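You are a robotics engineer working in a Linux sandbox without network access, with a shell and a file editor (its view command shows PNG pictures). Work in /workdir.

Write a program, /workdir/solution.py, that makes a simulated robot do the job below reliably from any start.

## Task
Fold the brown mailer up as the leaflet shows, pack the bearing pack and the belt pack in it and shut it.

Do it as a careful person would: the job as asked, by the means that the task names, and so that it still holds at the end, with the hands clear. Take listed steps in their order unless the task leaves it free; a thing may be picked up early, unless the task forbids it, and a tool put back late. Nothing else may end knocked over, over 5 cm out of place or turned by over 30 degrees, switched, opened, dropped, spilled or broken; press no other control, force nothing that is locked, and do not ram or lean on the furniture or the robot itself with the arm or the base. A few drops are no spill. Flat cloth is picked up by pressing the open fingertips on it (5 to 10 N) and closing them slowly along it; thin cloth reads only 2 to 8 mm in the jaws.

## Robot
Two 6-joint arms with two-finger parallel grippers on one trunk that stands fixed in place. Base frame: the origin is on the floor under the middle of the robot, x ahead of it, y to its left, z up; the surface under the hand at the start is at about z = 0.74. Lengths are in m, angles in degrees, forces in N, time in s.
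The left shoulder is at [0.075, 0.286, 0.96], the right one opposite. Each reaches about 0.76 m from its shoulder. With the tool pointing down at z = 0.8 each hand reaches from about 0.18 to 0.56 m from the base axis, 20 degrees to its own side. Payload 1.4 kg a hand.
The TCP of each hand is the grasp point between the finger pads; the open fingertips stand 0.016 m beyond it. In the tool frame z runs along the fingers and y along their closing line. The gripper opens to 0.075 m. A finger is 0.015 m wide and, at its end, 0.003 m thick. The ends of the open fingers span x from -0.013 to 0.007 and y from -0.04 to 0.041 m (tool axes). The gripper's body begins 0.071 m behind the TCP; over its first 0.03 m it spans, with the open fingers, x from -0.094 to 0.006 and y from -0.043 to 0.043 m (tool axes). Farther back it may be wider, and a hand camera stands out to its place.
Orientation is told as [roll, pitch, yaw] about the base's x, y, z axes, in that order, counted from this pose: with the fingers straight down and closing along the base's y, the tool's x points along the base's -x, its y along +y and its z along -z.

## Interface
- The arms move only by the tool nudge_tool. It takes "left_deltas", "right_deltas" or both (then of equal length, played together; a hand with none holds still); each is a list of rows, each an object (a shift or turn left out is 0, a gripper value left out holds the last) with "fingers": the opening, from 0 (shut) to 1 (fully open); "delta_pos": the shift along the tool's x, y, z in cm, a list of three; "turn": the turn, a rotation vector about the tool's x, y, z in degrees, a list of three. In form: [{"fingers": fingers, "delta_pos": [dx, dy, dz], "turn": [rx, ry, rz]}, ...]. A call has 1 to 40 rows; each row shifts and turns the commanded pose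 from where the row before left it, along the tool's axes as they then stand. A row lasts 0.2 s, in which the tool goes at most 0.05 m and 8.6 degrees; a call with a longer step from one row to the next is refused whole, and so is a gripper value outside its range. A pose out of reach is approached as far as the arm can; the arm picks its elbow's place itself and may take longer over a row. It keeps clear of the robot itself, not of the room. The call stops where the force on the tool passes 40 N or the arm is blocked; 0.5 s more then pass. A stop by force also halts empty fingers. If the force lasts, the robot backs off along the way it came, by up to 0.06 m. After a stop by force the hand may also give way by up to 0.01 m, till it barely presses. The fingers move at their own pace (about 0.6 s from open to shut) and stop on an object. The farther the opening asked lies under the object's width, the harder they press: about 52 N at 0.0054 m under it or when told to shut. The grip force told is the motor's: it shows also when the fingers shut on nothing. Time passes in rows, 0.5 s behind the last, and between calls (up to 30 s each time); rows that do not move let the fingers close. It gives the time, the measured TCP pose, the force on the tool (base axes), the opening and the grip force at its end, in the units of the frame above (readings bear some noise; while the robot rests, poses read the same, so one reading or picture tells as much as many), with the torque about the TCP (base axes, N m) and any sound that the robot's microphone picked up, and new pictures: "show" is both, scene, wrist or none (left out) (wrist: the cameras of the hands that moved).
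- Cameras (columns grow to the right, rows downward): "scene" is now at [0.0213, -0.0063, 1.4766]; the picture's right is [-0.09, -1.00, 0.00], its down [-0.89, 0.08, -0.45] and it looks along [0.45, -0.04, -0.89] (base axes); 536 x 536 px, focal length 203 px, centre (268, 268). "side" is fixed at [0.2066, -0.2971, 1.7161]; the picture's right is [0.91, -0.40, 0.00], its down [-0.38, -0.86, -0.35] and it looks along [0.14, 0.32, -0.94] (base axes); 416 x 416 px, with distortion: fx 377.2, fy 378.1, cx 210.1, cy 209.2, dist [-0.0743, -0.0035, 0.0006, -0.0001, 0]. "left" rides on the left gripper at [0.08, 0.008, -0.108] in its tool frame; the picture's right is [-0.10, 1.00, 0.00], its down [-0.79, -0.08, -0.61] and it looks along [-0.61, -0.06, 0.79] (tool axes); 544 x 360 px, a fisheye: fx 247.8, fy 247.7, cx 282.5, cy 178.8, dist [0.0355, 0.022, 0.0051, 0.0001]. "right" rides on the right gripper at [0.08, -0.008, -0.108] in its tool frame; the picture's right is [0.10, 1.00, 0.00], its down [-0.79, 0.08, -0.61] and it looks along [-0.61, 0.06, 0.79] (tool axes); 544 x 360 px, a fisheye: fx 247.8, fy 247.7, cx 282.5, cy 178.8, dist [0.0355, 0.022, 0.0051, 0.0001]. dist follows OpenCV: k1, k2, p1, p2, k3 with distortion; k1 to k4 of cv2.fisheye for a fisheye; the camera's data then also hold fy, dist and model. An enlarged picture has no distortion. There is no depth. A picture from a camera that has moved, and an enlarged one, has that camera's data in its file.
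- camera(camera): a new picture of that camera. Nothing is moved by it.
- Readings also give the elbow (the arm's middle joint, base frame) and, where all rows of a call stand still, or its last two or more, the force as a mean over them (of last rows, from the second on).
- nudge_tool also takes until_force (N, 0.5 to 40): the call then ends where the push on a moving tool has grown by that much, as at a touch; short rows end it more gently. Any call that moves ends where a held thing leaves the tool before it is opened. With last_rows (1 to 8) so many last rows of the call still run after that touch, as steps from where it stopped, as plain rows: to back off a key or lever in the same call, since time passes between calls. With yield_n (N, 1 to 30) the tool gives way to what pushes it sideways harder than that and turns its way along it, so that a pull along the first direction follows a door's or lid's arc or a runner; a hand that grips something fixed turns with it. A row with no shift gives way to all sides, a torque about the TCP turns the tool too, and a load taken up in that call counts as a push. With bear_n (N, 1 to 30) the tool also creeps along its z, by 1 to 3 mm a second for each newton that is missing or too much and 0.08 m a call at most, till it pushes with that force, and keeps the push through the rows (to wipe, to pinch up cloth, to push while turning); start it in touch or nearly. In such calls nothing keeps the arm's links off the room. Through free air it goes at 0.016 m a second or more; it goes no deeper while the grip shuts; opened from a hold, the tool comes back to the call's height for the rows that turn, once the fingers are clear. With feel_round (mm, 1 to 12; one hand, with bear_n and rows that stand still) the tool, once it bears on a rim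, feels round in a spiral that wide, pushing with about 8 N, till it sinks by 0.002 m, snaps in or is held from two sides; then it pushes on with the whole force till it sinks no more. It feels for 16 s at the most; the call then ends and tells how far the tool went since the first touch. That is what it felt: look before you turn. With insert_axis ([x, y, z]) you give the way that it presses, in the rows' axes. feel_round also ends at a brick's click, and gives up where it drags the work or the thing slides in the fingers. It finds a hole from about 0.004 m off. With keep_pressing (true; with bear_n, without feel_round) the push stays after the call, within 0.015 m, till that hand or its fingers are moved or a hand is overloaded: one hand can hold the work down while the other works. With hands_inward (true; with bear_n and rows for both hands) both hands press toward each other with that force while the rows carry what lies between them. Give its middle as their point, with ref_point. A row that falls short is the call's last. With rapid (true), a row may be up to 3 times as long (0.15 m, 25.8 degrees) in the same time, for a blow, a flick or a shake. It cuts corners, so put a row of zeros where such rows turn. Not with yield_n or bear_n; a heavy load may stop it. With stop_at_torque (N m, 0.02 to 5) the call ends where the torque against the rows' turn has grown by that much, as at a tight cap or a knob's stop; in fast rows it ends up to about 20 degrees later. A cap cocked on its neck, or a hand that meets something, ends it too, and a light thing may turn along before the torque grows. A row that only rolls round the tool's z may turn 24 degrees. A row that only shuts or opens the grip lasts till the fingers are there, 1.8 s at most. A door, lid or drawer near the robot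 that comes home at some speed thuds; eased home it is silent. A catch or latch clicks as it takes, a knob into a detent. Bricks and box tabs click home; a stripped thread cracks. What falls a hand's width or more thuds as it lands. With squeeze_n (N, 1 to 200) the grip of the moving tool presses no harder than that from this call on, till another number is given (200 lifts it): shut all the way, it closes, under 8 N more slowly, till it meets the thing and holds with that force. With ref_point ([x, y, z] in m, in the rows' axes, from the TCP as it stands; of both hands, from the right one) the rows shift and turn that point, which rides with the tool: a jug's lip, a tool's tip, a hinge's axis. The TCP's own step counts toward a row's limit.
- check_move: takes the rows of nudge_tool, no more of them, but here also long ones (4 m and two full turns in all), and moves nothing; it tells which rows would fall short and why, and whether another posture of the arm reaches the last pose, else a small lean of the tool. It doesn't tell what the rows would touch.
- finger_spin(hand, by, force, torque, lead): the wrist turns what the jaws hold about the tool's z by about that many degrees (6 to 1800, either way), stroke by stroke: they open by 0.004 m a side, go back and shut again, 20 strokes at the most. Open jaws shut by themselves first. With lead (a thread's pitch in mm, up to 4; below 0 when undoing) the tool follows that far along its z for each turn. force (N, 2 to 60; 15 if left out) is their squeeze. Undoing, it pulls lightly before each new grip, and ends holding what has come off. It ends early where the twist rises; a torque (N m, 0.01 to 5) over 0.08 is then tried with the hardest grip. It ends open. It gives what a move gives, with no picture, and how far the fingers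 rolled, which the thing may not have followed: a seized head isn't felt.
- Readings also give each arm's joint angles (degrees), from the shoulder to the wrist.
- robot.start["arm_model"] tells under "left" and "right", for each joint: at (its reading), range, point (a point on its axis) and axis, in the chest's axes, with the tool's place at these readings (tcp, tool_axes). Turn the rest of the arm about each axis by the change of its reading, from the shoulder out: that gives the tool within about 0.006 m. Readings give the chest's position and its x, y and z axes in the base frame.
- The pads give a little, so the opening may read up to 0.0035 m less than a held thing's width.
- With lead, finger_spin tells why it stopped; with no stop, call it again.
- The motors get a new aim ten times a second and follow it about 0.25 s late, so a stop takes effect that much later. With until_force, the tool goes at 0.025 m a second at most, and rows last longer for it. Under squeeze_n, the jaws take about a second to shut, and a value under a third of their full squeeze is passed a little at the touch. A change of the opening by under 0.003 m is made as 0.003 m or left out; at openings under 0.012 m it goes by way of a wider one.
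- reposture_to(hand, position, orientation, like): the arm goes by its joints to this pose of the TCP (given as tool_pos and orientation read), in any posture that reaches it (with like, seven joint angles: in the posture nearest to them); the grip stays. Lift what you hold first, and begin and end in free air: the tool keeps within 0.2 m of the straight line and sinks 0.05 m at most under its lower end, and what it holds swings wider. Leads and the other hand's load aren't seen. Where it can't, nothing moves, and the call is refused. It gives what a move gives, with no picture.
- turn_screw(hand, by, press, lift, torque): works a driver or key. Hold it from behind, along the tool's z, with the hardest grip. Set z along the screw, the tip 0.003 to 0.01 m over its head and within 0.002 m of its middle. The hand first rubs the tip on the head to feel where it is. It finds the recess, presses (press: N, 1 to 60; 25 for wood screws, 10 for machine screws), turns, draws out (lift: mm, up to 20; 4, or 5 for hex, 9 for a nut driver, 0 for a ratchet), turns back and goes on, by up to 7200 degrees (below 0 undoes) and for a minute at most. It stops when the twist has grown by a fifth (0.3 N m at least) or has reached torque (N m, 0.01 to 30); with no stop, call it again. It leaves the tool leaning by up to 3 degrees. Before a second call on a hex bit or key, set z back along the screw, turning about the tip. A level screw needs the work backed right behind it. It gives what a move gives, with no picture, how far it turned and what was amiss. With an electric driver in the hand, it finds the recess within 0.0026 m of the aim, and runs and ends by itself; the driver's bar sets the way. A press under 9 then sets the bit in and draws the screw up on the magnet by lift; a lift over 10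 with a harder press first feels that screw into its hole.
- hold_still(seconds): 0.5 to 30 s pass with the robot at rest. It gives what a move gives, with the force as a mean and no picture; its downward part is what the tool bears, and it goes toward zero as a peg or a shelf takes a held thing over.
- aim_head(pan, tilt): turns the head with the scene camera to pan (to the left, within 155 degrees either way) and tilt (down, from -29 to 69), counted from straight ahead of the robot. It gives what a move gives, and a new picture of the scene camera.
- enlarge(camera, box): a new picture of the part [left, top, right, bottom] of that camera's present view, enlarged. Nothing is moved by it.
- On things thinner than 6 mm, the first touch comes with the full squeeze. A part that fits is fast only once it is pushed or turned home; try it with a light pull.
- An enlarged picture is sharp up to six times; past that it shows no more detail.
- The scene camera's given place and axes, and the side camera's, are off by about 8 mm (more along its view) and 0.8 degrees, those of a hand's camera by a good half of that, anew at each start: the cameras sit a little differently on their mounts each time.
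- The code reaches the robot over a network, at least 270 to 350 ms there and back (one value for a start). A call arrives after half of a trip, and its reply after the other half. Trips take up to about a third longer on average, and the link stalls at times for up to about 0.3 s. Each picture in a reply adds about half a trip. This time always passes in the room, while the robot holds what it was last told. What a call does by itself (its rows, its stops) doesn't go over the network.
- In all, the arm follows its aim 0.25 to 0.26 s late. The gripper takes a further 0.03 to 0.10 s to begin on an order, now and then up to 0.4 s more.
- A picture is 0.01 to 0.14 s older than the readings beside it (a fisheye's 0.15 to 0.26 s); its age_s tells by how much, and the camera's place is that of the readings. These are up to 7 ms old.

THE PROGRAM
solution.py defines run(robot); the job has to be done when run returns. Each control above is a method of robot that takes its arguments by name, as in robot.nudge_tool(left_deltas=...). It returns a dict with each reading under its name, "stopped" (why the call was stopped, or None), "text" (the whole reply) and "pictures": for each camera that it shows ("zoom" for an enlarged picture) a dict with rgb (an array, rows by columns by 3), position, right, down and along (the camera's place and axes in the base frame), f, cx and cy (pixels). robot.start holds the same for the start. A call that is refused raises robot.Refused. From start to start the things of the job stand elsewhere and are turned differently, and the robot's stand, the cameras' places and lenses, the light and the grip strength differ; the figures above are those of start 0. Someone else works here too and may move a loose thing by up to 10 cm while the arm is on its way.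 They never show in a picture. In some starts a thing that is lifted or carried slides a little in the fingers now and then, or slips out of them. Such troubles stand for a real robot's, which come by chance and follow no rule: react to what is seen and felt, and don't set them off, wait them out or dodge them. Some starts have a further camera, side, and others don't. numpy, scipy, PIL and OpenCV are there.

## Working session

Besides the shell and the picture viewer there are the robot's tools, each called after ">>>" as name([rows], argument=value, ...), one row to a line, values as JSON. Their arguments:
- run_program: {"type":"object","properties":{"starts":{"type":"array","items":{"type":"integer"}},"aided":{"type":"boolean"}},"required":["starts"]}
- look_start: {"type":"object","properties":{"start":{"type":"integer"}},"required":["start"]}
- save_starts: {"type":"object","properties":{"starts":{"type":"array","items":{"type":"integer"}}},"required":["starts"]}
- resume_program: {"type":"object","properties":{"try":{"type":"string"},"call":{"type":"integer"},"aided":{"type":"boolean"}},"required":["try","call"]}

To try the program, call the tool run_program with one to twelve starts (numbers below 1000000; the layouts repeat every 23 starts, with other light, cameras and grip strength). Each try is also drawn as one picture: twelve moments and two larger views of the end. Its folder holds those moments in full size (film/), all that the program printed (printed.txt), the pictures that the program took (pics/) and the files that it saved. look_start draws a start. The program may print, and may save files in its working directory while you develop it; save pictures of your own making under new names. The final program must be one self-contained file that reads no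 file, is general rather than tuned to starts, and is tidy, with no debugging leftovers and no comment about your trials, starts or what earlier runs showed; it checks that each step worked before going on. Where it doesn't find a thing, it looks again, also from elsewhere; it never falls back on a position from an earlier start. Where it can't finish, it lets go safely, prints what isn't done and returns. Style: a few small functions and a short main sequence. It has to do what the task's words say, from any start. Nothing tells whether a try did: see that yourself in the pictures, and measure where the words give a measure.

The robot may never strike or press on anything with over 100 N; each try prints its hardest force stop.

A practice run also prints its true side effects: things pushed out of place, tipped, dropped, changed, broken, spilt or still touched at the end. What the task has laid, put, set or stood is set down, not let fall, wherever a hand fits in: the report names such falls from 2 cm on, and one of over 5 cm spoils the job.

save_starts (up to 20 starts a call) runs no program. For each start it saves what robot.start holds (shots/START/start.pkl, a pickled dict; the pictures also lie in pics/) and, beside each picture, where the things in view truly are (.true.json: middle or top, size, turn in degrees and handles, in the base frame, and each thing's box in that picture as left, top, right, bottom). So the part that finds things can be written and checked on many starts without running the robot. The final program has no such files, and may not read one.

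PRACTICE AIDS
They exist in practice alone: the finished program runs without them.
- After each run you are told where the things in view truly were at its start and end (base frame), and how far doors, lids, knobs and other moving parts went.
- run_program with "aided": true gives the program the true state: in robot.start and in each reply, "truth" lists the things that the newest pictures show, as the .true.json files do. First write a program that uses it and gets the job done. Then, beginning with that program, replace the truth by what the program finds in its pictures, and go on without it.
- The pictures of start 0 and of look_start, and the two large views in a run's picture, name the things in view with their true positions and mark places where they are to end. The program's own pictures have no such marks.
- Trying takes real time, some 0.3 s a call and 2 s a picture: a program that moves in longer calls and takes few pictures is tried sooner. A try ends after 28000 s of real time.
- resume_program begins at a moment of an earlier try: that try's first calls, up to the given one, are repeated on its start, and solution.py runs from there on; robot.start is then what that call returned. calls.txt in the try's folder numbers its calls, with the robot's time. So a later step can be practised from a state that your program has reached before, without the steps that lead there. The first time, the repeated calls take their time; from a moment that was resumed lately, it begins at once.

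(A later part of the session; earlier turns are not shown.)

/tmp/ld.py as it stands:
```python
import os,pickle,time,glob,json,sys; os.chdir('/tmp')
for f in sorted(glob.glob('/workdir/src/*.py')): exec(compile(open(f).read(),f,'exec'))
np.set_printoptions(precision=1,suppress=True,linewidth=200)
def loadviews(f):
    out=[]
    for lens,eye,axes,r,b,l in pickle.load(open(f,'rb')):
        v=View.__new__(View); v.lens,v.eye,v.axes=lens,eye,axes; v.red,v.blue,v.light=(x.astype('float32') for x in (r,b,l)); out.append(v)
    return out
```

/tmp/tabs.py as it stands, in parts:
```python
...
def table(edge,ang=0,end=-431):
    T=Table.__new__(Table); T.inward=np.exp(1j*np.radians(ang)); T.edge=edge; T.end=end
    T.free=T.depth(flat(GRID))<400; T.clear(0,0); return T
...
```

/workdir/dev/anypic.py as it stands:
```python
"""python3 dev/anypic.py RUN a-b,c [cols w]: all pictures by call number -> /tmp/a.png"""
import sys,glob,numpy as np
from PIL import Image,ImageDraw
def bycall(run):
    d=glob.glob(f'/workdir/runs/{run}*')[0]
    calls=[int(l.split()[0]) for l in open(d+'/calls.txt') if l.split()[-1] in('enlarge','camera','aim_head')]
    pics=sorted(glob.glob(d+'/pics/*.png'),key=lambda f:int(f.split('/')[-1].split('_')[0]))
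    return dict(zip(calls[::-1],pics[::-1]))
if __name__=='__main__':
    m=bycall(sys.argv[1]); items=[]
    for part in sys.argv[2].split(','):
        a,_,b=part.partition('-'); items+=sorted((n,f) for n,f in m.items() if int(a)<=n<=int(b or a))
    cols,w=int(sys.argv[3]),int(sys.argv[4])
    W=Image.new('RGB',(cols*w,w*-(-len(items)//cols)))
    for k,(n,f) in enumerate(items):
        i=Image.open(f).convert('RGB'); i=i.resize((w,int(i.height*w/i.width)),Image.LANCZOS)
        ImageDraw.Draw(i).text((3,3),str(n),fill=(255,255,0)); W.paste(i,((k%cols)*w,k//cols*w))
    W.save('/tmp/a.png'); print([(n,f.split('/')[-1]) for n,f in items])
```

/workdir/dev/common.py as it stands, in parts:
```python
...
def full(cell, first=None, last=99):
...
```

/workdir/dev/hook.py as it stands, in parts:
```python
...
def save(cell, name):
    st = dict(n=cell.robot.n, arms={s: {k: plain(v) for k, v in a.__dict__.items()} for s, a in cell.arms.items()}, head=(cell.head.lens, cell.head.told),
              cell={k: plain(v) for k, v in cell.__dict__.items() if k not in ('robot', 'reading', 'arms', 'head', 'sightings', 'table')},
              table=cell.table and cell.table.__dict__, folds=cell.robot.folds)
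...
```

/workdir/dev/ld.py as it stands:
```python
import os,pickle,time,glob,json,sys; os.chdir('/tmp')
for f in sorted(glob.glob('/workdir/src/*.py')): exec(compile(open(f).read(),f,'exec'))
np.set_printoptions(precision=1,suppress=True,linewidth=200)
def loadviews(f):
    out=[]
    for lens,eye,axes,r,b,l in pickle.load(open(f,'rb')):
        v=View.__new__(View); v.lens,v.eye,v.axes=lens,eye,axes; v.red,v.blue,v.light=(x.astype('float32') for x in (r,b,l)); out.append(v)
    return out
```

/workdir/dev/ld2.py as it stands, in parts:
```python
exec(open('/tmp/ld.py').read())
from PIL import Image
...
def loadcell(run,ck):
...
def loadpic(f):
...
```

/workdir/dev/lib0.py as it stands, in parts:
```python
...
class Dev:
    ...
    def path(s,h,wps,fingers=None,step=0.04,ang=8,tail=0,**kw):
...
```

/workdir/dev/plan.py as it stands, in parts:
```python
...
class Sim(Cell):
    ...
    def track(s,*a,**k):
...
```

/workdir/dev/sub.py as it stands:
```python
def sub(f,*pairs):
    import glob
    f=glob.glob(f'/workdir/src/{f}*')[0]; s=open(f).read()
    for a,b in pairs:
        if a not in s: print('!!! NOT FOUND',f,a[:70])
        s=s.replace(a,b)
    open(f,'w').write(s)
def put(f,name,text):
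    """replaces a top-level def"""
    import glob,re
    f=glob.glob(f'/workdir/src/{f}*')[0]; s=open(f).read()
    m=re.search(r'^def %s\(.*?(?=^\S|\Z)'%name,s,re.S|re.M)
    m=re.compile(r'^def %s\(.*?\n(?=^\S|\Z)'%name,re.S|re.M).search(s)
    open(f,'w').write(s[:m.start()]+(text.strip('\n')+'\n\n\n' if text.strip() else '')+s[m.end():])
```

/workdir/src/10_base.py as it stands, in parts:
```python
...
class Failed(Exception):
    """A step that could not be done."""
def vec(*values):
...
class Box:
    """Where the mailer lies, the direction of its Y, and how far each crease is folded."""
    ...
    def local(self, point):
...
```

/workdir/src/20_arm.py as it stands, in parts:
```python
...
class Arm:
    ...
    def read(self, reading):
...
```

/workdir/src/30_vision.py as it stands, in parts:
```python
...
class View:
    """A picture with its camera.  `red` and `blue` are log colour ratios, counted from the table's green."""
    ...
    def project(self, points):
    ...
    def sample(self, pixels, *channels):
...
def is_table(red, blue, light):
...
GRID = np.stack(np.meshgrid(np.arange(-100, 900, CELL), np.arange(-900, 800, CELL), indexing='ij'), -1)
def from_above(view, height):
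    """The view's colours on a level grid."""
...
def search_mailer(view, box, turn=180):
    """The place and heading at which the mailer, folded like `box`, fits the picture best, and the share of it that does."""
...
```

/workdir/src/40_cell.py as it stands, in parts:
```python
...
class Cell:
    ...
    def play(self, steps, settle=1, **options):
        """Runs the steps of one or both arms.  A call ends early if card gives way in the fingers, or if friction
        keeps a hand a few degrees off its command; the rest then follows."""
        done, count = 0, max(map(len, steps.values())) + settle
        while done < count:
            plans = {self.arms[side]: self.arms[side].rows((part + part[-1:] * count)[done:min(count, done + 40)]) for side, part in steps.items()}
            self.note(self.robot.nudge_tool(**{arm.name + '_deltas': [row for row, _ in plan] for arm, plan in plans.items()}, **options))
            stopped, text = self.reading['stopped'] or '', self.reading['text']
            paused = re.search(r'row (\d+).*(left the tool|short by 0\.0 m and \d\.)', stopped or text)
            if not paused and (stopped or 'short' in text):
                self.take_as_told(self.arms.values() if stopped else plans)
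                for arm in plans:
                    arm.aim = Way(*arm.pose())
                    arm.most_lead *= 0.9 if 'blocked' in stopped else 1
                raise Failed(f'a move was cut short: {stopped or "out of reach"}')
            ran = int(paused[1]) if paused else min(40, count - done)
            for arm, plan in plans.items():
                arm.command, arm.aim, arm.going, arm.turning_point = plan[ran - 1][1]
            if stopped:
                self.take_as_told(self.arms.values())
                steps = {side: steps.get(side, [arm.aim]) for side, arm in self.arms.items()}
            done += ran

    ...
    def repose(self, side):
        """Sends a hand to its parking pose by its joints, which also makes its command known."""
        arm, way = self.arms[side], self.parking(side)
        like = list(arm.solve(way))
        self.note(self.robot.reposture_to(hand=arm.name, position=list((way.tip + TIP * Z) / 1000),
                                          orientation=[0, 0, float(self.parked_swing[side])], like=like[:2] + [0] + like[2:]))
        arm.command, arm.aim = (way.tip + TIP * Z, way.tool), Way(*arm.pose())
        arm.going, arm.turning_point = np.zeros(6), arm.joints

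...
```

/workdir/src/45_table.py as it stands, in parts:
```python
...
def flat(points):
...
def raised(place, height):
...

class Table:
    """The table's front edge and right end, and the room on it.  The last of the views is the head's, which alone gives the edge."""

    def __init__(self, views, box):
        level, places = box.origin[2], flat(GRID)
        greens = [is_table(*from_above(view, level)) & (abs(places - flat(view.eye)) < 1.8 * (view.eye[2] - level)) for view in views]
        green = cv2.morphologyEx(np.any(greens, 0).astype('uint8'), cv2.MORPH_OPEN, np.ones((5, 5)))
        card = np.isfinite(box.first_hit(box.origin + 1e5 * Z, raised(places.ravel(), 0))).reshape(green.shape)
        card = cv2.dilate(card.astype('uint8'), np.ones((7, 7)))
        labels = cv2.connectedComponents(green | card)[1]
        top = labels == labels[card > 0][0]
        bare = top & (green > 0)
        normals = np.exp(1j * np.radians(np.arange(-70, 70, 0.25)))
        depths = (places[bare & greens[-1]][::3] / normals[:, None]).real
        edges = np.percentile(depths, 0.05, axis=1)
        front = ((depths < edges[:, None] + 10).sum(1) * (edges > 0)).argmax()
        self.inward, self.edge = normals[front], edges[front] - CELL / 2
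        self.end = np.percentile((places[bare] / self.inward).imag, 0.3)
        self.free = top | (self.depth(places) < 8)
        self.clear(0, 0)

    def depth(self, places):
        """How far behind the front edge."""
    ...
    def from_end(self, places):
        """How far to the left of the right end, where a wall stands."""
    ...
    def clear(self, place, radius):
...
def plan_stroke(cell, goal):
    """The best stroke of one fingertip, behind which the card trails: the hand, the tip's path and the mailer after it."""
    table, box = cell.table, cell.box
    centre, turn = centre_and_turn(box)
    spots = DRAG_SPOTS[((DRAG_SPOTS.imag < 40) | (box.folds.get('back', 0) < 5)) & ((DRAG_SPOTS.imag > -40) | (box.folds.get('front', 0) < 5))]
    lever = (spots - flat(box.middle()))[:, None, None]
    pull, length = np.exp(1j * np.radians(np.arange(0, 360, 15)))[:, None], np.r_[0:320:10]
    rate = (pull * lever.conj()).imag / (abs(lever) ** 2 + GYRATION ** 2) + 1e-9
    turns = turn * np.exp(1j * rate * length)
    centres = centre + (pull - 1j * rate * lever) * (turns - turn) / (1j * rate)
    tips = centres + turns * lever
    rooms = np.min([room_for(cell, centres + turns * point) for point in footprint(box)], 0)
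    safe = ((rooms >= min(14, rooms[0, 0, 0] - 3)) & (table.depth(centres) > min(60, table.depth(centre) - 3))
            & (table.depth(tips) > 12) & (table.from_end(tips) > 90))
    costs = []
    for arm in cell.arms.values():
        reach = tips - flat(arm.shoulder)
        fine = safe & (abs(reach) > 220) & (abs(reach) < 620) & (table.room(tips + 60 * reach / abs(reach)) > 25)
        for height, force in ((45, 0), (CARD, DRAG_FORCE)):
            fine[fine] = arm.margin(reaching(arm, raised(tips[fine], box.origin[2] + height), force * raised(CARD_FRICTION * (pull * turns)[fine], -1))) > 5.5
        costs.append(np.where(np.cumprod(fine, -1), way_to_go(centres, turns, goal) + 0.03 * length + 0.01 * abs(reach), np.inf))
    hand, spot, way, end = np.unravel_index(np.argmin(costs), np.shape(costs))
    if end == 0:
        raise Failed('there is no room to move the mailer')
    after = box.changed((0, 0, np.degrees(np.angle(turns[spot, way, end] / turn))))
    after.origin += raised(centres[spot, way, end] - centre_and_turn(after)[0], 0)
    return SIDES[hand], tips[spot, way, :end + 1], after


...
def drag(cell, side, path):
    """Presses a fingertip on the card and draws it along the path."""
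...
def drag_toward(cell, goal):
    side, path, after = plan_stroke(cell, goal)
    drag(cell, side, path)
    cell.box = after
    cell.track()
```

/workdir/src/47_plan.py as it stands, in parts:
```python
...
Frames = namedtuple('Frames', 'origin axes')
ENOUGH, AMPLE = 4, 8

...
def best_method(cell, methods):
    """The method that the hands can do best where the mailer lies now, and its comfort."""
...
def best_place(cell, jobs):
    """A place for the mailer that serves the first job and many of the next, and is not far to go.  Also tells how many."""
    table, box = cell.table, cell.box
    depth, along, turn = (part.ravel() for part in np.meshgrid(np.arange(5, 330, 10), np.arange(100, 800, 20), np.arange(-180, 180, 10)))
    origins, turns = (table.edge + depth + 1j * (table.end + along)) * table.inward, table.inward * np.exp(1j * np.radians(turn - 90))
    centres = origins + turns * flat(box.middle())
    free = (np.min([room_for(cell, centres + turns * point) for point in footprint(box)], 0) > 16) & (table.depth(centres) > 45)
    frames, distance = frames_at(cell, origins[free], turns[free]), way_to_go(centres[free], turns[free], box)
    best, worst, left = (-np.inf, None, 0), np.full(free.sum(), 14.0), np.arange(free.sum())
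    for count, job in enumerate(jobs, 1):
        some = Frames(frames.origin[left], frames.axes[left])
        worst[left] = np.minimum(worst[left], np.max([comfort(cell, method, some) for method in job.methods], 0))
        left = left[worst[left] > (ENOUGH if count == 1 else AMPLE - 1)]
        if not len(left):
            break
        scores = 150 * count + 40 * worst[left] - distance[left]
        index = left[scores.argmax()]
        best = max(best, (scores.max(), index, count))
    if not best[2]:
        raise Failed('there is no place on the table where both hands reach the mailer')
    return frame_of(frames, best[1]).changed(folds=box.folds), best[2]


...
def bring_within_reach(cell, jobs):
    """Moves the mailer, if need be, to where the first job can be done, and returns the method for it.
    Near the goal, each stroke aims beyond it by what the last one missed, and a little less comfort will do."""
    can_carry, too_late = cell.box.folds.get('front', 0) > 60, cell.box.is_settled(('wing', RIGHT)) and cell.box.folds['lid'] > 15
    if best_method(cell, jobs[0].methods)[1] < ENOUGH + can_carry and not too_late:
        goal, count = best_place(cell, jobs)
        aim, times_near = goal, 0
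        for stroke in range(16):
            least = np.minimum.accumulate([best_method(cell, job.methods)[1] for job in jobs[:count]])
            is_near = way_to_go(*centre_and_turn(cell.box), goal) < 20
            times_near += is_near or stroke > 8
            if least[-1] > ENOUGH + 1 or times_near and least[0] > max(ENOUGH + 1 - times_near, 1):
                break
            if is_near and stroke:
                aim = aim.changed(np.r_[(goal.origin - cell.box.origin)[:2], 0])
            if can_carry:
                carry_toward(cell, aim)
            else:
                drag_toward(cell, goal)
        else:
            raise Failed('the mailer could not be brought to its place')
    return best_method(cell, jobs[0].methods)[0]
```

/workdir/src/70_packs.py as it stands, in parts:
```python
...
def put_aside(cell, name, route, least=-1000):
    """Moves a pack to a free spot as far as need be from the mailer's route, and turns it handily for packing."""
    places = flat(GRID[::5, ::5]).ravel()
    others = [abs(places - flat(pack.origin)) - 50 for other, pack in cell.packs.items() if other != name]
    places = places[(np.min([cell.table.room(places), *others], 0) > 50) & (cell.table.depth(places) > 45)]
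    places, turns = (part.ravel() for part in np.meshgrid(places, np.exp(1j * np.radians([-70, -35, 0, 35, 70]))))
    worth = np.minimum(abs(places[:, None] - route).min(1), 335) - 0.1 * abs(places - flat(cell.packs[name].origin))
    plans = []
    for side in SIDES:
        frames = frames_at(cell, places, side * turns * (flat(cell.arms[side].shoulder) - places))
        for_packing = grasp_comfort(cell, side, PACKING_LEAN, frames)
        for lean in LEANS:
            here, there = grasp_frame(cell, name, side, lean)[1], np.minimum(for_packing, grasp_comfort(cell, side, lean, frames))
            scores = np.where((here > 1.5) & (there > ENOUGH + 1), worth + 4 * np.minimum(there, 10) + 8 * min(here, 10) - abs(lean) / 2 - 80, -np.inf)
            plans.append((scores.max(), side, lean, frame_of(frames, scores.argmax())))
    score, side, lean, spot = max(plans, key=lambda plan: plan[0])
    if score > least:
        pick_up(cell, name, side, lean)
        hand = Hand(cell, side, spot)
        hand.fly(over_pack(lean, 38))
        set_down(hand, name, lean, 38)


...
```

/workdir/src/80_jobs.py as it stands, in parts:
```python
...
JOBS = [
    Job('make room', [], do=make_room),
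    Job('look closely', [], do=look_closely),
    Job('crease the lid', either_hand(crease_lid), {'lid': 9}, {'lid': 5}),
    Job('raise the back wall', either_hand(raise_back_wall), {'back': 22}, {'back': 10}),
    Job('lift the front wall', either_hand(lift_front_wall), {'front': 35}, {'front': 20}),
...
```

View /tmp/a.png

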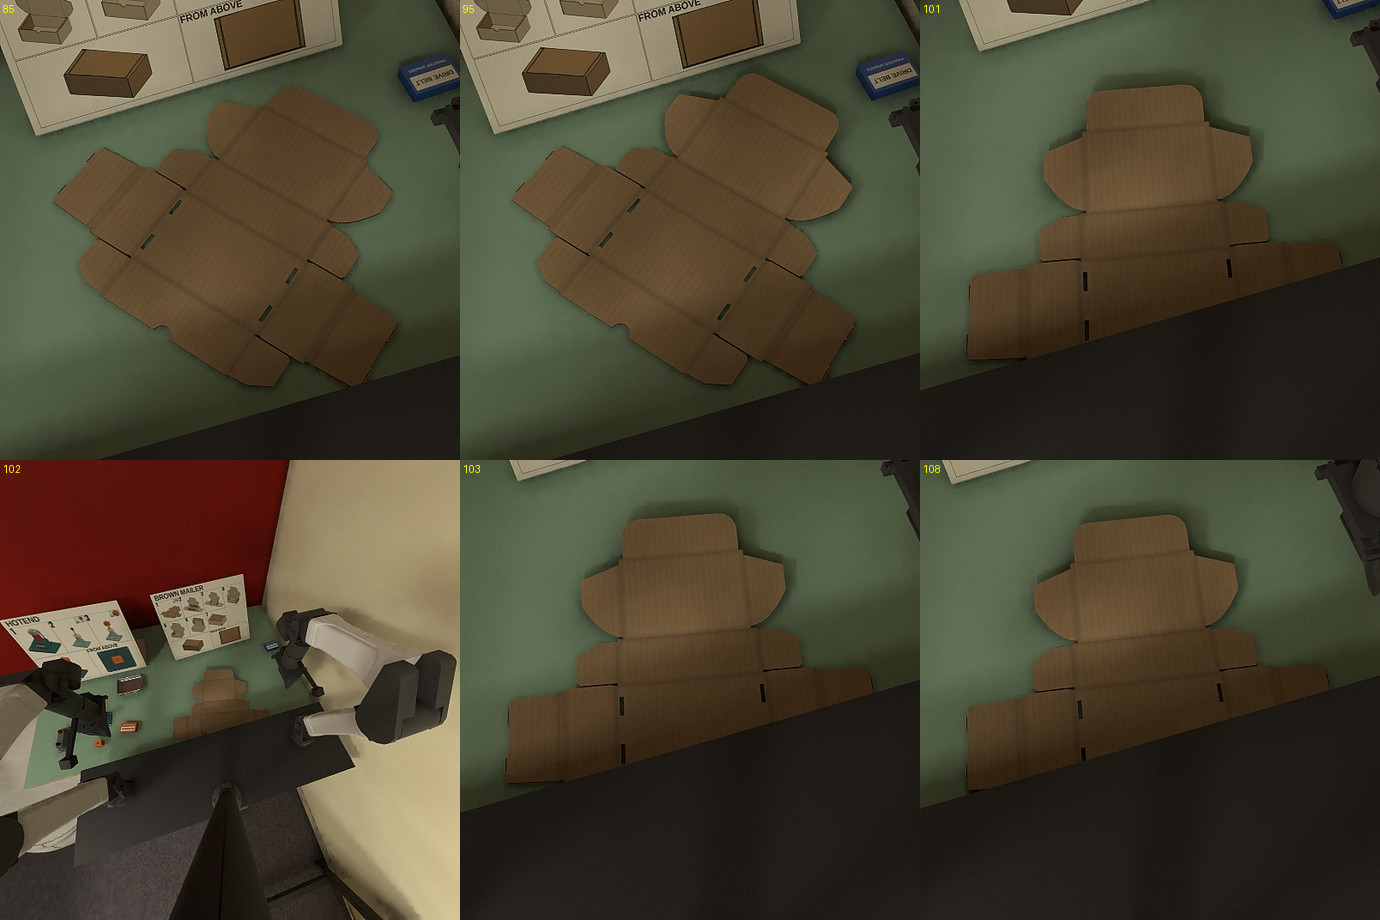

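```bash
cd /workdir && cat > /tmp/t13.py <<'EOF'
exec(open('/workdir/dev/ld2.py').read())
cell=loadcell('093_start54','cal'); z=cell.box.origin[2]
for a in cell.arms.values(): a.most_lead=148
print(cell.table.edge,cell.table.end,np.angle(cell.table.inward,deg=True))
for p in cell.packs.values(): cell.table.clear(flat(p.origin),65)
cell.packs={'belt pack':Box((550,-417,z),0),'bearing pack':Box((307,332,z),0)}
for o,h in (((375,-84),-49),((215,-85),-6),((202,-85),-6)):
    cell.box=Box((*o,z),h,{'lid':9})
    print('at',o,'comfort',[round(best_method(cell,j.methods)[1],1) for j in JOBS[3:7]])
    goal,count=best_place(cell,JOBS[3:]); print(' goal',goal.origin,goal.heading,count)
    for k in range(3):
        try: side,path,after=plan_stroke(cell,goal)
        except Failed as e: print(e); break
        print('  ',side,np.round(path[0]),np.round(path[-1]),'spot',cell.box.local(raised(path[0],z))[:2],'after',after.origin,round(after.heading)); cell.box=after
EOF
python3 /tmp/t13.py
```

```text
183.5 -480.0 0.0
at (375, -84) comfort [np.float64(-3.1), np.float64(11.7), np.float64(2.9), np.float64(-13.4)]
 goal [358.5   0.  742.1] -40.0 2
   1 (454-221j) (453-121j) spot [ 30. 155.] after [353.3   1.6 742.1] -40
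   1 (234-94j) (243-98j) spot [150. -30.] after [360.    0.4 742.1] -38
   1 (272-159j) (262-155j) spot [180.  30.] after [355.8   1.8 742.1] -40
at (215, -85) comfort [np.float64(-11.1), np.float64(-13.1), np.float64(-13.1), np.float64(-11.6)]
 goal [358.5   0.  742.1] -40.0 2
   -1 (261+61j) (485+77j) spot [-150.   30.] after [356.5  -5.8 742.1] -46
   1 (463-160j) (477-145j) spot [ 30. 185.] after [360.7   1.2 742.1] -42
   -1 (460+155j) (450+157j) spot [-180.  -30.] after [355.8   0.1 742.1] -40
at (202, -85) comfort [np.float64(-14.8), np.float64(-13.1), np.float64(-13.1), np.float64(-16.0)]
 goal [358.5   0.  742.1] -40.0 2
   -1 (244+31j) (460+50j) spot [-120.   30.] after [354.8 -15.4 742.1] -44
   1 (424-124j) (433-106j) spot [ 30. 125.] after [359.1  -1.1 742.1] -41
there is no room to move the mailer
```

```bash
cd /workdir && cat > /tmp/t14.py <<'EOF'
exec(open('/workdir/dev/ld2.py').read())
sys.path.insert(0,'/workdir/dev'); import anypic
run_=sys.argv[1]; m=anypic.bycall(run_); 
calls=sorted(m); first=[c for c in calls if 'zoom' in m[c]]
use=[c for c in calls if first[0]<c<first[1]]
print([(c,m[c].split('/')[-1]) for c in use])
vs=[View(loadpic(m[c])) for c in use]
vs=[v for v,c in zip(vs,use)]
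last=max(i for i,c in enumerate(use) if 'scene' in m[c]); vs=vs[:last+1]
share,box=search_mailer(vs[-1],Box((400,0,741),0)); print(share,box.origin,box.heading,[round(float(v.table_light),2) for v in vs])
t=Table(vs,box); print('edge',t.edge,'inward',np.angle(t.inward,deg=True),'end',t.end)
def rgb(v,c):
    px=v.project(np.dstack([GRID,np.full(GRID.shape[:2],741.)])); im=loadpic(m[c])['rgb']
    return np.clip(cv2.remap(im,px[...,0].astype('float32'),px[...,1].astype('float32'),cv2.INTER_LINEAR)*1.6,0,255).astype('uint8')
a=rgb(vs[-1],use[last]); b=a.copy(); b[is_table(*from_above(vs[-1],741))]=(0,255,0); c=a.copy(); c[t.free]=c[t.free]//2+(0,0,127); c[abs(t.depth(flat(GRID)))<2]=(255,0,0); c[abs(t.from_end(flat(GRID)))<2]=(255,255,0)
Image.fromarray(np.hstack([x[::-1,::-1] for x in (a,b,c)])).save('/tmp/a.png')
pickle.dump((vars(t),box.origin,box.heading),open('/tmp/tab.pkl','wb'))
EOF
python3 /tmp/t14.py 100_start123
```

```text
[(6, '006_right.png'), (8, '009_right.png'), (10, '011_right.png'), (12, '014_right.png'), (14, '016_right.png'), (17, '020_left.png'), (19, '023_left.png'), (21, '025_left.png'), (23, '028_left.png'), (25, '030_left.png'), (27, '033_right.png'), (28, '034_scene.png')]
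1.1356583 [382.9 -77.6 741. ] -48 [4.61, 4.53, 4.62, 4.64, 4.61, 4.63, 4.74, 4.64, 4.78, 4.67, 4.62, 4.63]
edge 197.53928199812037 inward 0.5 end -499.75520387146673
```

View /tmp/a.png

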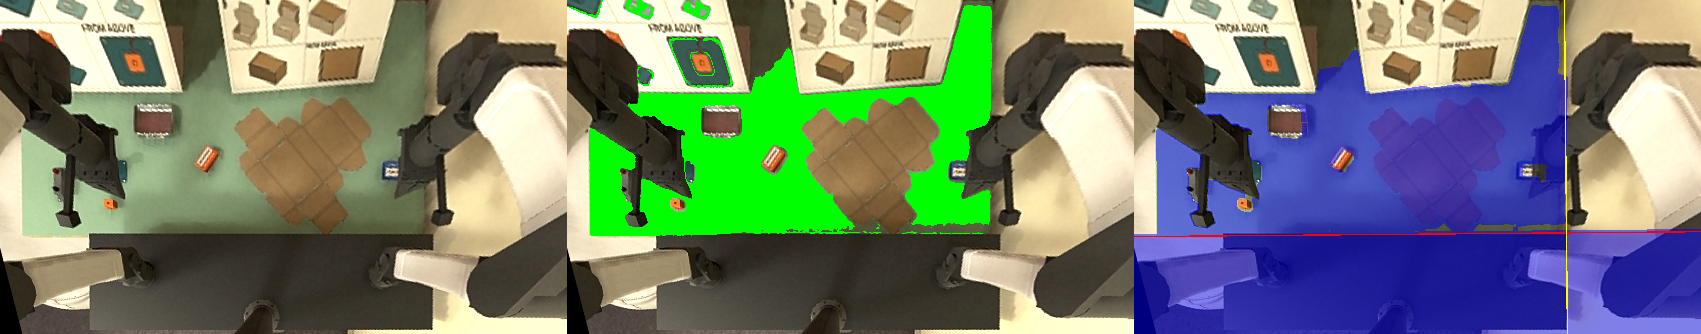

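```bash
cd /workdir && sed -e "s|^print(cell.table.edge|cell.table.__dict__.update(pickle.load(open('/tmp/tab.pkl','rb'))[0]); cell.table.clear(406+165j,65); cell.table.clear(375-390j,65)\nprint(cell.table.edge|" /tmp/t13.py > /tmp/t15.py; python3 /tmp/t15.py; cat > /tmp/t16.py <<'EOF'
exec(open('/workdir/dev/ld2.py').read())
for f in ('034_scene','033_right','006_right'):
    v=View(loadpic(f'/workdir/runs/100_start123/pics/{f}.png')); print(f)
    for x in (190,200,205,210,220,230,250,300):
        print(x,np.round(np.array(v.sample(v.project(vec(*[(x,y,741) for y in (-350,-300,100)])))).T,2).tolist())
EOF
python3 /tmp/t16.py
```

```text
197.53928199812037 -499.75520387146673 0.5
at (375, -84) comfort [np.float64(0.2), np.float64(11.7), np.float64(2.9), np.float64(-13.4)]
 goal [353.2 -76.7 742.1] 10.499999999999993 1
   -1 (531+11j) (395+154j) spot [-180.   30.] after [322.9 -14.  742.1] -14
   -1 (322+110j) (285+63j) spot [-120.  -30.] after [307.2 -58.7 742.1] -4
   1 (275-87j) (282-94j) spot [ 30. -30.] after [313.2 -65.4 742.1] -2
at (215, -85) comfort [np.float64(-11.1), np.float64(-13.1), np.float64(-13.1), np.float64(-11.6)]
 goal [343.2 -76.8 742.1] 10.499999999999993 1
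   1 (336-128j) (471-90j) spot [ 30. 125.] after [342.8 -76.4 742.1] 7
   1 (336-259j) (346-260j) spot [180. -30.] after [346.9 -77.5 742.1] 9
   -1 (289+95j) (279+94j) spot [-180.  -30.] after [342.2 -77.4 742.1] 11
at (202, -85) comfort [np.float64(-14.8), np.float64(-13.1), np.float64(-13.1), np.float64(-16.0)]
 goal [343.2 -76.8 742.1] 10.499999999999993 1
   1 (278-123j) (398-51j) spot [30. 80.] after [314.6 -32.8 742.1] 8
   -1 (268+82j) (289+36j) spot [-120.  -30.] after [340.9 -75.8 742.1] 11
there is no room to move the mailer
034_scene
190 [[0.20000000298023224, -0.03999999910593033, 3.390000104904175], [0.20999999344348907, 0.03999999910593033, 3.4100000858306885], [0.23999999463558197, 0.03999999910593033, 3.319999933242798]]
200 [[0.10000000149011612, -0.10000000149011612, 4.039999961853027], [0.10000000149011612, -0.07999999821186066, 4.059999942779541], [0.11999999731779099, -0.07000000029802322, 3.940000057220459]]
205 [[0.09000000357627869, -0.14000000059604645, 4.079999923706055], [0.07000000029802322, -0.12999999523162842, 4.099999904632568], [0.07999999821186066, -0.10999999940395355, 4.050000190734863]]
210 [[0.07999999821186066, -0.15000000596046448, 4.070000171661377], [0.05999999865889549, -0.15000000596046448, 4.110000133514404], [0.07000000029802322, -0.10999999940395355, 4.079999923706055]]
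220 [[0.07000000029802322, -0.12999999523162842, 4.119999885559082], [0.05000000074505806, -0.12999999523162842, 4.130000114440918], [0.05999999865889549, -0.09000000357627869, 4.170000076293945]]
230 [[0.05000000074505806, -0.11999999731779099, 4.199999809265137], [0.03999999910593033, -0.10000000149011612, 4.190000057220459], [0.03999999910593033, -0.05000000074505806, 4.28000020980835]]
250 [[0.05000000074505806, -0.07000000029802322, 4.28000020980835], [0.029999999329447746, -0.07999999821186066, 4.309999942779541], [0.009999999776482582, -0.029999999329447746, 4.46999979019165]]
300 [[0.03999999910593033, -0.05000000074505806, 4.349999904632568], [0.019999999552965164, -0.05999999865889549, 4.380000114440918], [0.0, -0.009999999776482582, 4.559999942779541]]
033_right
190 [[0.15000000596046448, -0.14000000059604645, 4.159999847412109], [0.17000000178813934, -0.15000000596046448, 4.179999828338623], [0.18000000715255737, 0.14000000059604645, 4.880000114440918]]
200 [[0.05999999865889549, -0.11999999731779099, 4.179999828338623], [0.07000000029802322, -0.12999999523162842, 4.199999809265137], [0.07999999821186066, -0.10999999940395355, 4.159999847412109]]
205 [[0.05999999865889549, -0.10999999940395355, 4.210000038146973], [0.05999999865889549, -0.12999999523162842, 4.210000038146973], [0.07999999821186066, -0.10000000149011612, 4.159999847412109]]
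210 [[0.05999999865889549, -0.11999999731779099, 4.21999979019165], [0.05999999865889549, -0.12999999523162842, 4.230000019073486], [0.10000000149011612, -0.10000000149011612, 4.170000076293945]]
220 [[0.05999999865889549, -0.11999999731779099, 4.210000038146973], [0.05000000074505806, -0.11999999731779099, 4.260000228881836], [0.07000000029802322, -0.09000000357627869, 4.210000038146973]]
230 [[0.05000000074505806, -0.10999999940395355, 4.239999771118164], [0.05999999865889549, -0.11999999731779099, 4.260000228881836], [0.029999999329447746, -0.029999999329447746, 4.420000076293945]]
250 [[0.019999999552965164, -0.05000000074505806, 4.440000057220459], [0.019999999552965164, -0.05000000074505806, 4.46999979019165], [-0.0, 0.009999999776482582, 4.659999847412109]]
300 [[0.009999999776482582, -0.029999999329447746, 4.519999980926514], [-0.0, -0.03999999910593033, 4.559999942779541], [-0.009999999776482582, 0.019999999552965164, 4.789999961853027]]
006_right
190 [[0.17000000178813934, -0.009999999776482582, 4.559999942779541], [nan, nan, nan], [nan, nan, nan]]
200 [[0.05999999865889549, -0.15000000596046448, 4.110000133514404], [0.05999999865889549, -0.14000000059604645, 4.130000114440918], [nan, nan, nan]]
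205 [[0.07000000029802322, -0.11999999731779099, 4.110000133514404], [0.05000000074505806, -0.14000000059604645, 4.139999866485596], [nan, nan, nan]]
210 [[0.05999999865889549, -0.11999999731779099, 4.110000133514404], [0.07000000029802322, -0.11999999731779099, 4.159999847412109], [nan, nan, nan]]
220 [[0.05999999865889549, -0.11999999731779099, 4.170000076293945], [0.05999999865889549, -0.12999999523162842, 4.190000057220459], [0.10000000149011612, -0.11999999731779099, 4.039999961853027]]
230 [[0.05000000074505806, -0.10999999940395355, 4.199999809265137], [0.05000000074505806, -0.10999999940395355, 4.210000038146973], [0.05000000074505806, -0.03999999910593033, 4.269999980926514]]
250 [[0.019999999552965164, -0.07000000029802322, 4.409999847412109], [0.019999999552965164, -0.05999999865889549, 4.429999828338623], [0.009999999776482582, 0.009999999776482582, 4.579999923706055]]
300 [[0.009999999776482582, -0.05000000074505806, 4.489999771118164], [0.009999999776482582, -0.05000000074505806, 4.510000228881836], [-0.0, 0.009999999776482582, 4.739999771118164]]
```

```bash
cd /workdir && python3 - <<'EOF'
exec(open('/workdir/dev/sub.py').read())
sub('45',('''class Table:
''','''def bare_table(view, level):
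    """Where on the grid a view shows the table's top, lit or in shade, which is yellower."""
    red, blue, light = from_above(view, level)
    shade = np.clip(view.table_light - light, 0, 0.8)
    near = abs(flat(GRID) - flat(view.eye)) < 1.8 * (view.eye[2] - level)
    return near & (is_table(red, blue, light) | is_table(red - 0.06 * shade, blue + 0.25 * shade, light))


class Table:
'''),
("[is_table(*from_above(view, level)) & (abs(places - flat(view.eye)) < 1.8 * (view.eye[2] - level)) for view in views]","[bare_table(view, level) for view in views]"),
("self.free = top | (self.depth(places) < 8)","self.free = top | (self.depth(places) < 25)"))
EOF
cat > /tmp/t17.py <<'EOF'
exec(open('/workdir/dev/ld2.py').read())
sys.path.insert(0,'/workdir/dev'); import anypic
from PIL import ImageDraw
new=bare_table
def old(view,level): return is_table(*from_above(view, level)) & (abs(flat(GRID) - flat(view.eye)) < 1.8 * (view.eye[2] - level))
for d in sys.argv[1:]:
    r=os.path.basename(d)
    try:
        m=anypic.bycall(r); calls=sorted(m); first=[c for c in calls if 'zoom' in m[c]]
        use=[c for c in calls if first[0]<c<first[1]]; last=max(i for i,c in enumerate(use) if 'scene' in m[c]); use=use[:last+1]
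    except Exception as e: print(r,'skip'); continue
    vs=[View(loadpic(m[c])) for c in use]
    share,box=search_mailer(vs[-1],Box((400,0,741),0)); out=[]
    for f in (old,new):
        bare_table=f; out.append(Table(vs,box))
    a,b=out; print(r,'edge %.0f %.0f inw %.1f %.1f end %.0f %.0f'%(a.edge,b.edge,np.angle(a.inward,deg=True),np.angle(b.inward,deg=True),a.end,b.end),'freed',((b.free&~a.free)&(b.depth(flat(GRID))>25)).sum())
    px=vs[-1].project(np.dstack([GRID,np.full(GRID.shape[:2],741.)])); im=np.clip(cv2.remap(loadpic(m[use[-1]])['rgb'],px[...,0].astype('float32'),px[...,1].astype('float32'),cv2.INTER_LINEAR)*1.3,0,255).astype('uint8')
    im[b.free]=im[b.free]//2+(0,0,100); im[b.free&~a.free]=(255,0,255)
    i=Image.fromarray(im[::-1,::-1][30:300,50:520]).resize((329,189)); ImageDraw.Draw(i).text((2,2),r,fill=(255,255,0)); i.save(f'/tmp/tb_{r}.png')
EOF
rm -f /tmp/tb_*; L=($(ls -d runs/100_* runs/098_* runs/097_* runs/096_* runs/094_*)); time ( python3 /tmp/t17.py $(for i in ${!L[@]}; do [ $((i%2)) = 0 ] && echo $PWD/${L[$i]}; done) & python3 /tmp/t17.py $(for i in ${!L[@]}; do [ $((i%2)) = 1 ] && echo $PWD/${L[$i]}; done); wait ); python3 - <<'EOF'
import glob
from PIL import Image
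fs=sorted(glob.glob('/tmp/tb_*.png')); W=Image.new('RGB',(329*5,189*-(-len(fs)//5)))
for k,f in enumerate(fs): W.paste(Image.open(f),(k%5*329,k//5*189))
W.save('/tmp/a.png')
EOF
```

```text
094_start72 edge 283 282 inw 1.0 1.0 end -492 -494 freed 1120
094_start75 edge 280 280 inw -0.2 0.0 end -490 -492 freed 1518
094_start80 edge 280 280 inw -45.0 -45.0 end -380 -383 freed 1714
094_start82 edge 329 327 inw -44.2 -44.5 end -378 -377 freed 1450
094_start84 edge 331 331 inw 0.2 0.2 end -490 -492 freed 761
094_start91 edge 333 332 inw -45.2 -45.2 end -393 -396 freed 1318
096_start74 edge 185 185 inw 0.5 0.5 end -491 -491 freed 364
096_start82 edge 329 327 inw -44.2 -44.5 end -378 -377 freed 1479
096_start91 edge 335 332 inw -45.0 -45.2 end -393 -395 freed 1241
096_start98 edge 288 288 inw 0.0 0.0 end -507 -507 freed 1077
097_start82 edge 327 328 inw -44.5 -44.2 end -375 -379 freed 1461
097_start91 edge 335 332 inw -45.0 -45.2 end -395 -396 freed 1251
098_start121 edge 301 300 inw -0.2 0.0 end -499 -504 freed 1150
098_start128 edge 337 337 inw -45.0 -45.0 end -402 -404 freed 977
100_start124 edge 222 222 inw 0.0 0.0 end -480 -480 freed 1547
100_start126 edge 274 274 inw -45.0 -45.0 end -378 -380 freed 1512
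100_start129 edge 275 274 inw -44.2 -44.2 end -404 -406 freed 1623
094_start70 edge 221 220 inw 0.2 0.0 end -482 -480 freed 432
094_start74 edge 185 185 inw 0.5 0.5 end -491 -492 freed 390
094_start76 edge 238 238 inw 0.0 0.0 end -486 -486 freed 1689
094_start81 edge 232 230 inw 0.5 0.5 end -479 -481 freed 2051
094_start83 edge 292 290 inw -44.2 -44.5 end -416 -415 freed 672
094_start89 edge 181 178 inw 1.0 0.8 end -445 -443 freed 569
096_start104 edge 235 234 inw 0.2 0.0 end -495 -495 freed 2197
096_start80 edge 281 280 inw -44.8 -45.0 end -382 -383 freed 1710
096_start83 edge 292 290 inw -44.2 -44.5 end -416 -414 freed 746
096_start95 edge 285 284 inw -0.5 -0.8 end -486 -487 freed 982
097_start101 edge 232 232 inw 0.5 0.0 end -490 -486 freed 1805
097_start83 edge 292 290 inw -44.2 -44.5 end -416 -414 freed 727
098_start120 edge 183 182 inw 0.2 0.2 end -485 -486 freed 436
098_start122 edge 226 226 inw 0.2 0.0 end -484 -483 freed 1812
100_start123 edge 198 192 inw 0.5 0.0 end -500 -495 freed 1562
100_start125 edge 290 290 inw 0.2 0.2 end -435 -437 freed 315
100_start127 edge 232 230 inw 0.0 -0.2 end -495 -493 freed 2441
real	1m24.251s
user	2m29.769s
sys	0m6.620s
```

View /tmp/a.png

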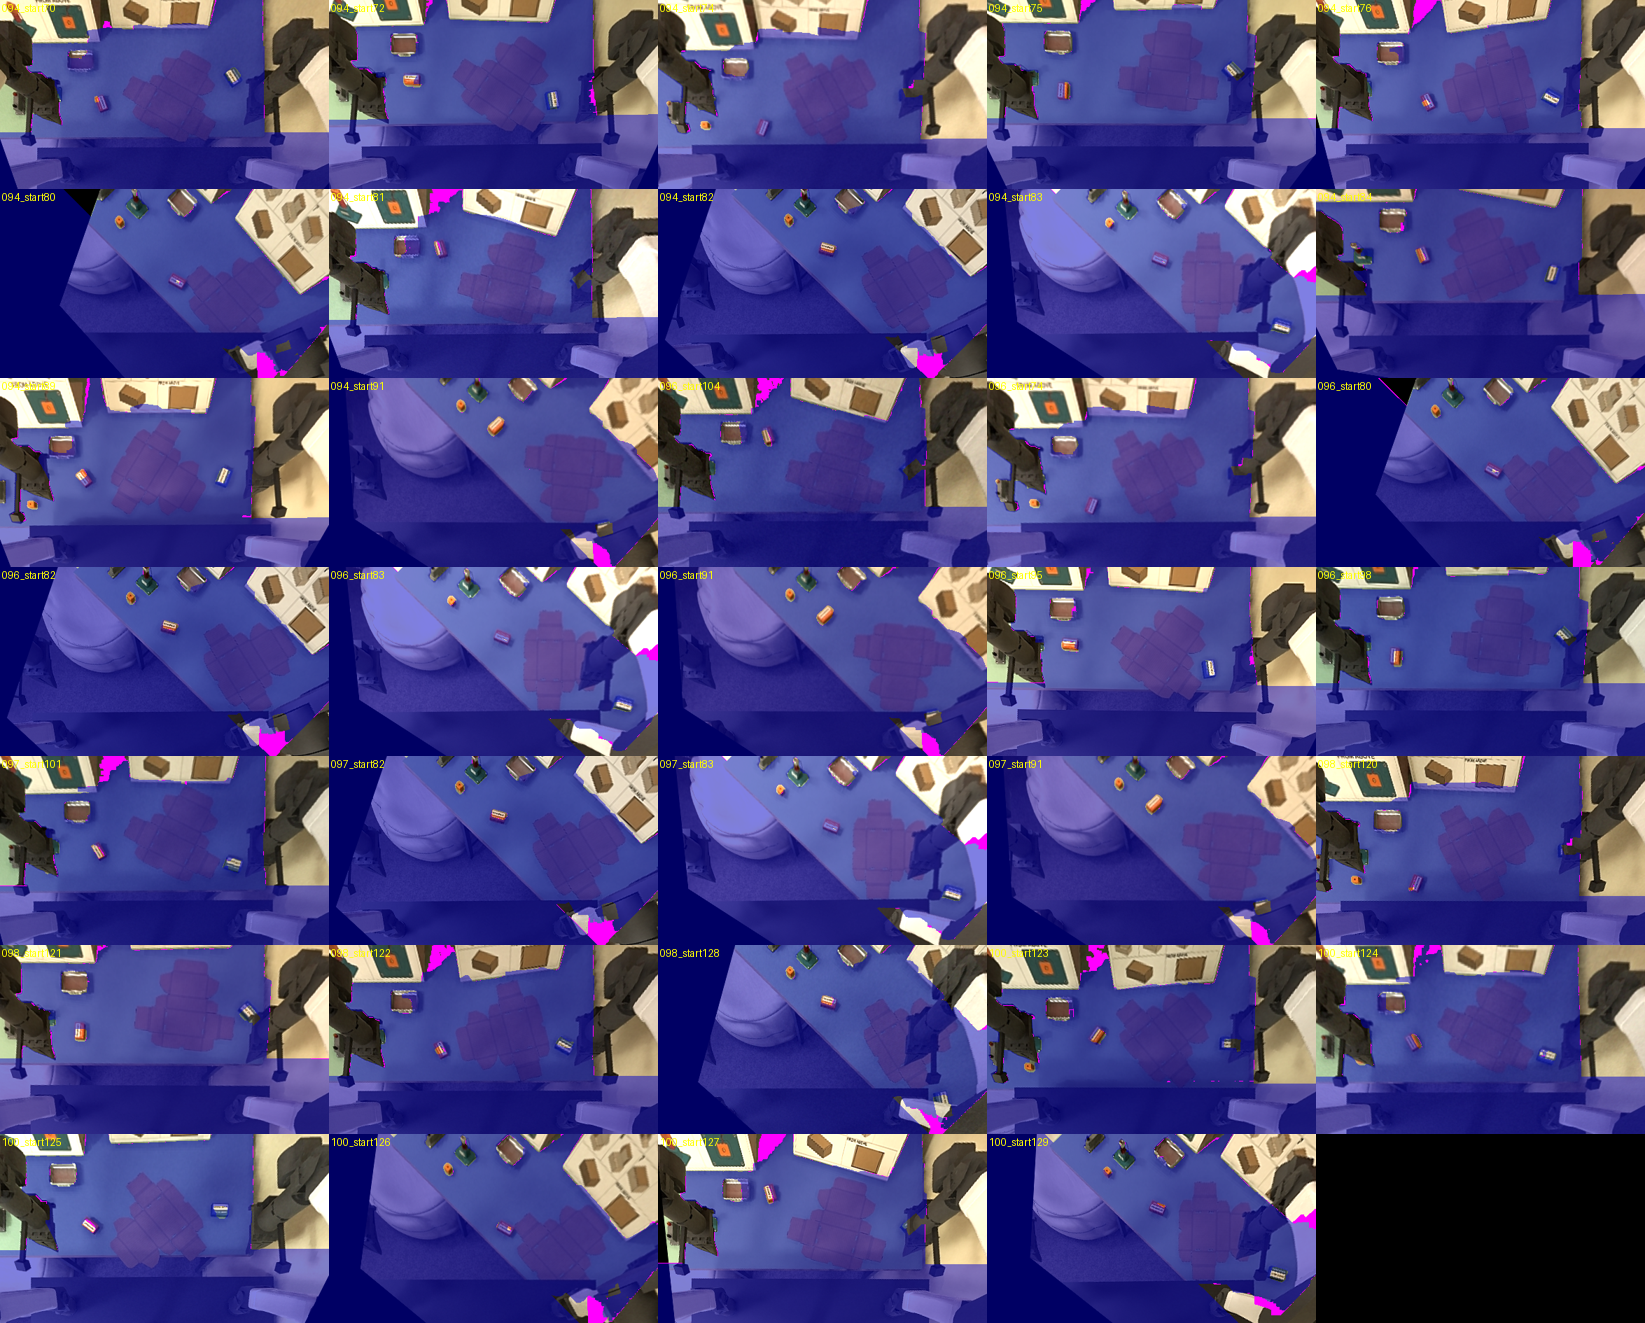

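```bash
cd /workdir && grep -n "reposture" runs/100_start129/calls.txt | cut -d: -f2 | tr '\n' ';'; N=$(grep "reposture" runs/100_start129/calls.txt | sed -n 3p | cut -d' ' -f1); sed -n "$((N-22)),$((N+18))p" runs/100_start129/calls.txt | sed 's/nudge_tool/n/;s/enlarge/E/;s/camera/C/;s/reposture_to/R/;s/ s / /' | tr '\n' ';'; python3 dev/anypic.py 100_start129 $((N-18))-$((N+18)) 3 460
```

```text
1 1.2 s reposture_to;2 2.5 s reposture_to;192 563.1 s reposture_to;193 564.6 s reposture_to;170 492.4 n;171 498.7 n;172 502.0 n;173 506.3 n;174 511.8 n;175 515.1 n;176 517.0 n;177 522.5 n;178 525.8 n;179 529.7 n;180 533.1 n;181 537.4 n;182 537.8 E;183 542.9 n;184 545.9 n;185 547.2 n;186 547.6 E;187 550.6 n;188 552.1 n;189 553.9 n;190 557.6 n;191 561.2 n;192 563.1 R;193 564.6 R;194 565.0 E;195 570.4 n;196 573.5 n;197 574.7 n;198 575.1 E;199 578.1 n;200 579.6 n;201 581.7 n;202 584.1 n;203 592.3 n;204 595.0 n;205 598.2 n;206 601.9 n;207 602.3 E;208 608.3 n;209 611.4 n;210 612.7 n;[(182, '223_zoom.png'), (186, '227_zoom.png'), (194, '236_zoom.png'), (198, '240_zoom.png'), (207, '250_zoom.png')]
```

View /tmp/a.png

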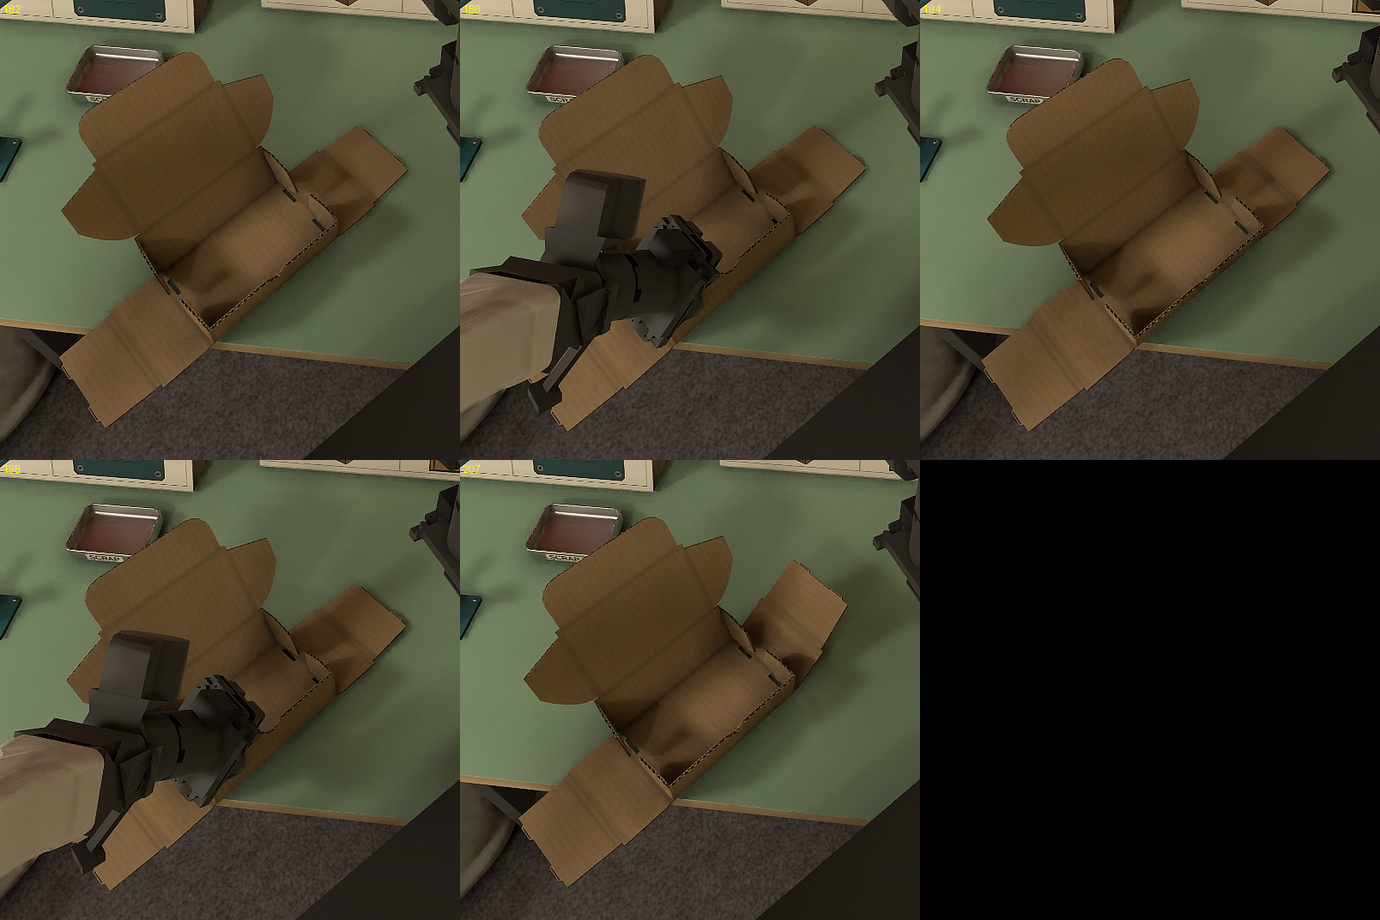

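```bash
cd /workdir && python3 - <<'EOF'
exec(open('/workdir/dev/sub.py').read())
sub('45',('''    if end == 0:
        raise Failed('there is no room to move the mailer')
''',''),
('''    side, path, after = plan_stroke(cell, goal)
    drag(cell, side, path)
    cell.box = after
    cell.track()
''','''    side, path, after = plan_stroke(cell, goal)
    if len(path) > 1:
        drag(cell, side, path)
        cell.box = after
        cell.track()
'''))
sub('47',("left = left[worst[left] > (ENOUGH if count == 1 else AMPLE - 1)]","left = left[worst[left] > (np.clip(worst.max(initial=0) - 1, BARELY, ENOUGH) if count == 1 else AMPLE - 1)]"),
("ENOUGH, AMPLE = 4, 8","BARELY, ENOUGH, AMPLE = 1.5, 4, 8"),
("max(ENOUGH + 1 - times_near, 1)","max(ENOUGH + 1 - times_near, BARELY)"))
sub('70',("(here > 1.5)","(here > BARELY)"))
EOF
time python3 dev/plan.py 8 13 5 2>&1 | cut -c1-260 | tail -12; python3 /tmp/t14.py 100_start123 | tail -1; python3 /tmp/t15.py
```

```text
Traceback (most recent call last):
  File "/workdir/dev/plan.py", line 51, in <module>
    _w=draw_pack
       ^^^^^^^^^
NameError: name 'draw_pack' is not defined
edge 192.5 inward 0.0 end -495.0
192.5 -495.0 0.0
at (375, -84) comfort [np.float64(0.2), np.float64(11.7), np.float64(2.9), np.float64(-13.4)]
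 goal [377.5 -55.  742.1] -40.0 3
   1 (474-243j) (499-200j) spot [ 30. 185.] after [377.3 -57.  742.1] -41
   1 (260-194j) (260-194j) spot [180.   0.] after [377.3 -57.  742.1] -41
   1 (260-194j) (260-194j) spot [180.   0.] after [377.3 -57.  742.1] -41
at (215, -85) comfort [np.float64(-11.1), np.float64(-13.1), np.float64(-13.1), np.float64(-11.6)]
 goal [367.5 -35.  742.1] -40.0 3
   -1 (257+31j) (473+50j) spot [-120.   30.] after [367.8 -15.4 742.1] -44
   1 (326-59j) (327-79j) spot [60. -0.] after [366.4 -33.3 742.1] -41
   1 (226-150j) (226-150j) spot [180. -30.] after [366.4 -33.3 742.1] -41
at (202, -85) comfort [np.float64(-14.8), np.float64(-13.1), np.float64(-13.1), np.float64(-16.0)]
 goal [367.5 -35.  742.1] -40.0 3
   -1 (244+31j) (479+45j) spot [-120.   30.] after [370.3 -14.4 742.1] -47
   1 (240-94j) (251-132j) spot [150. -30.] after [370.  -36.2 742.1] -40
   1 (232-156j) (232-156j) spot [180. -30.] after [370.  -36.2 742.1] -40
real	0m0.708s
user	0m0.803s
sys	0m0.099s
```

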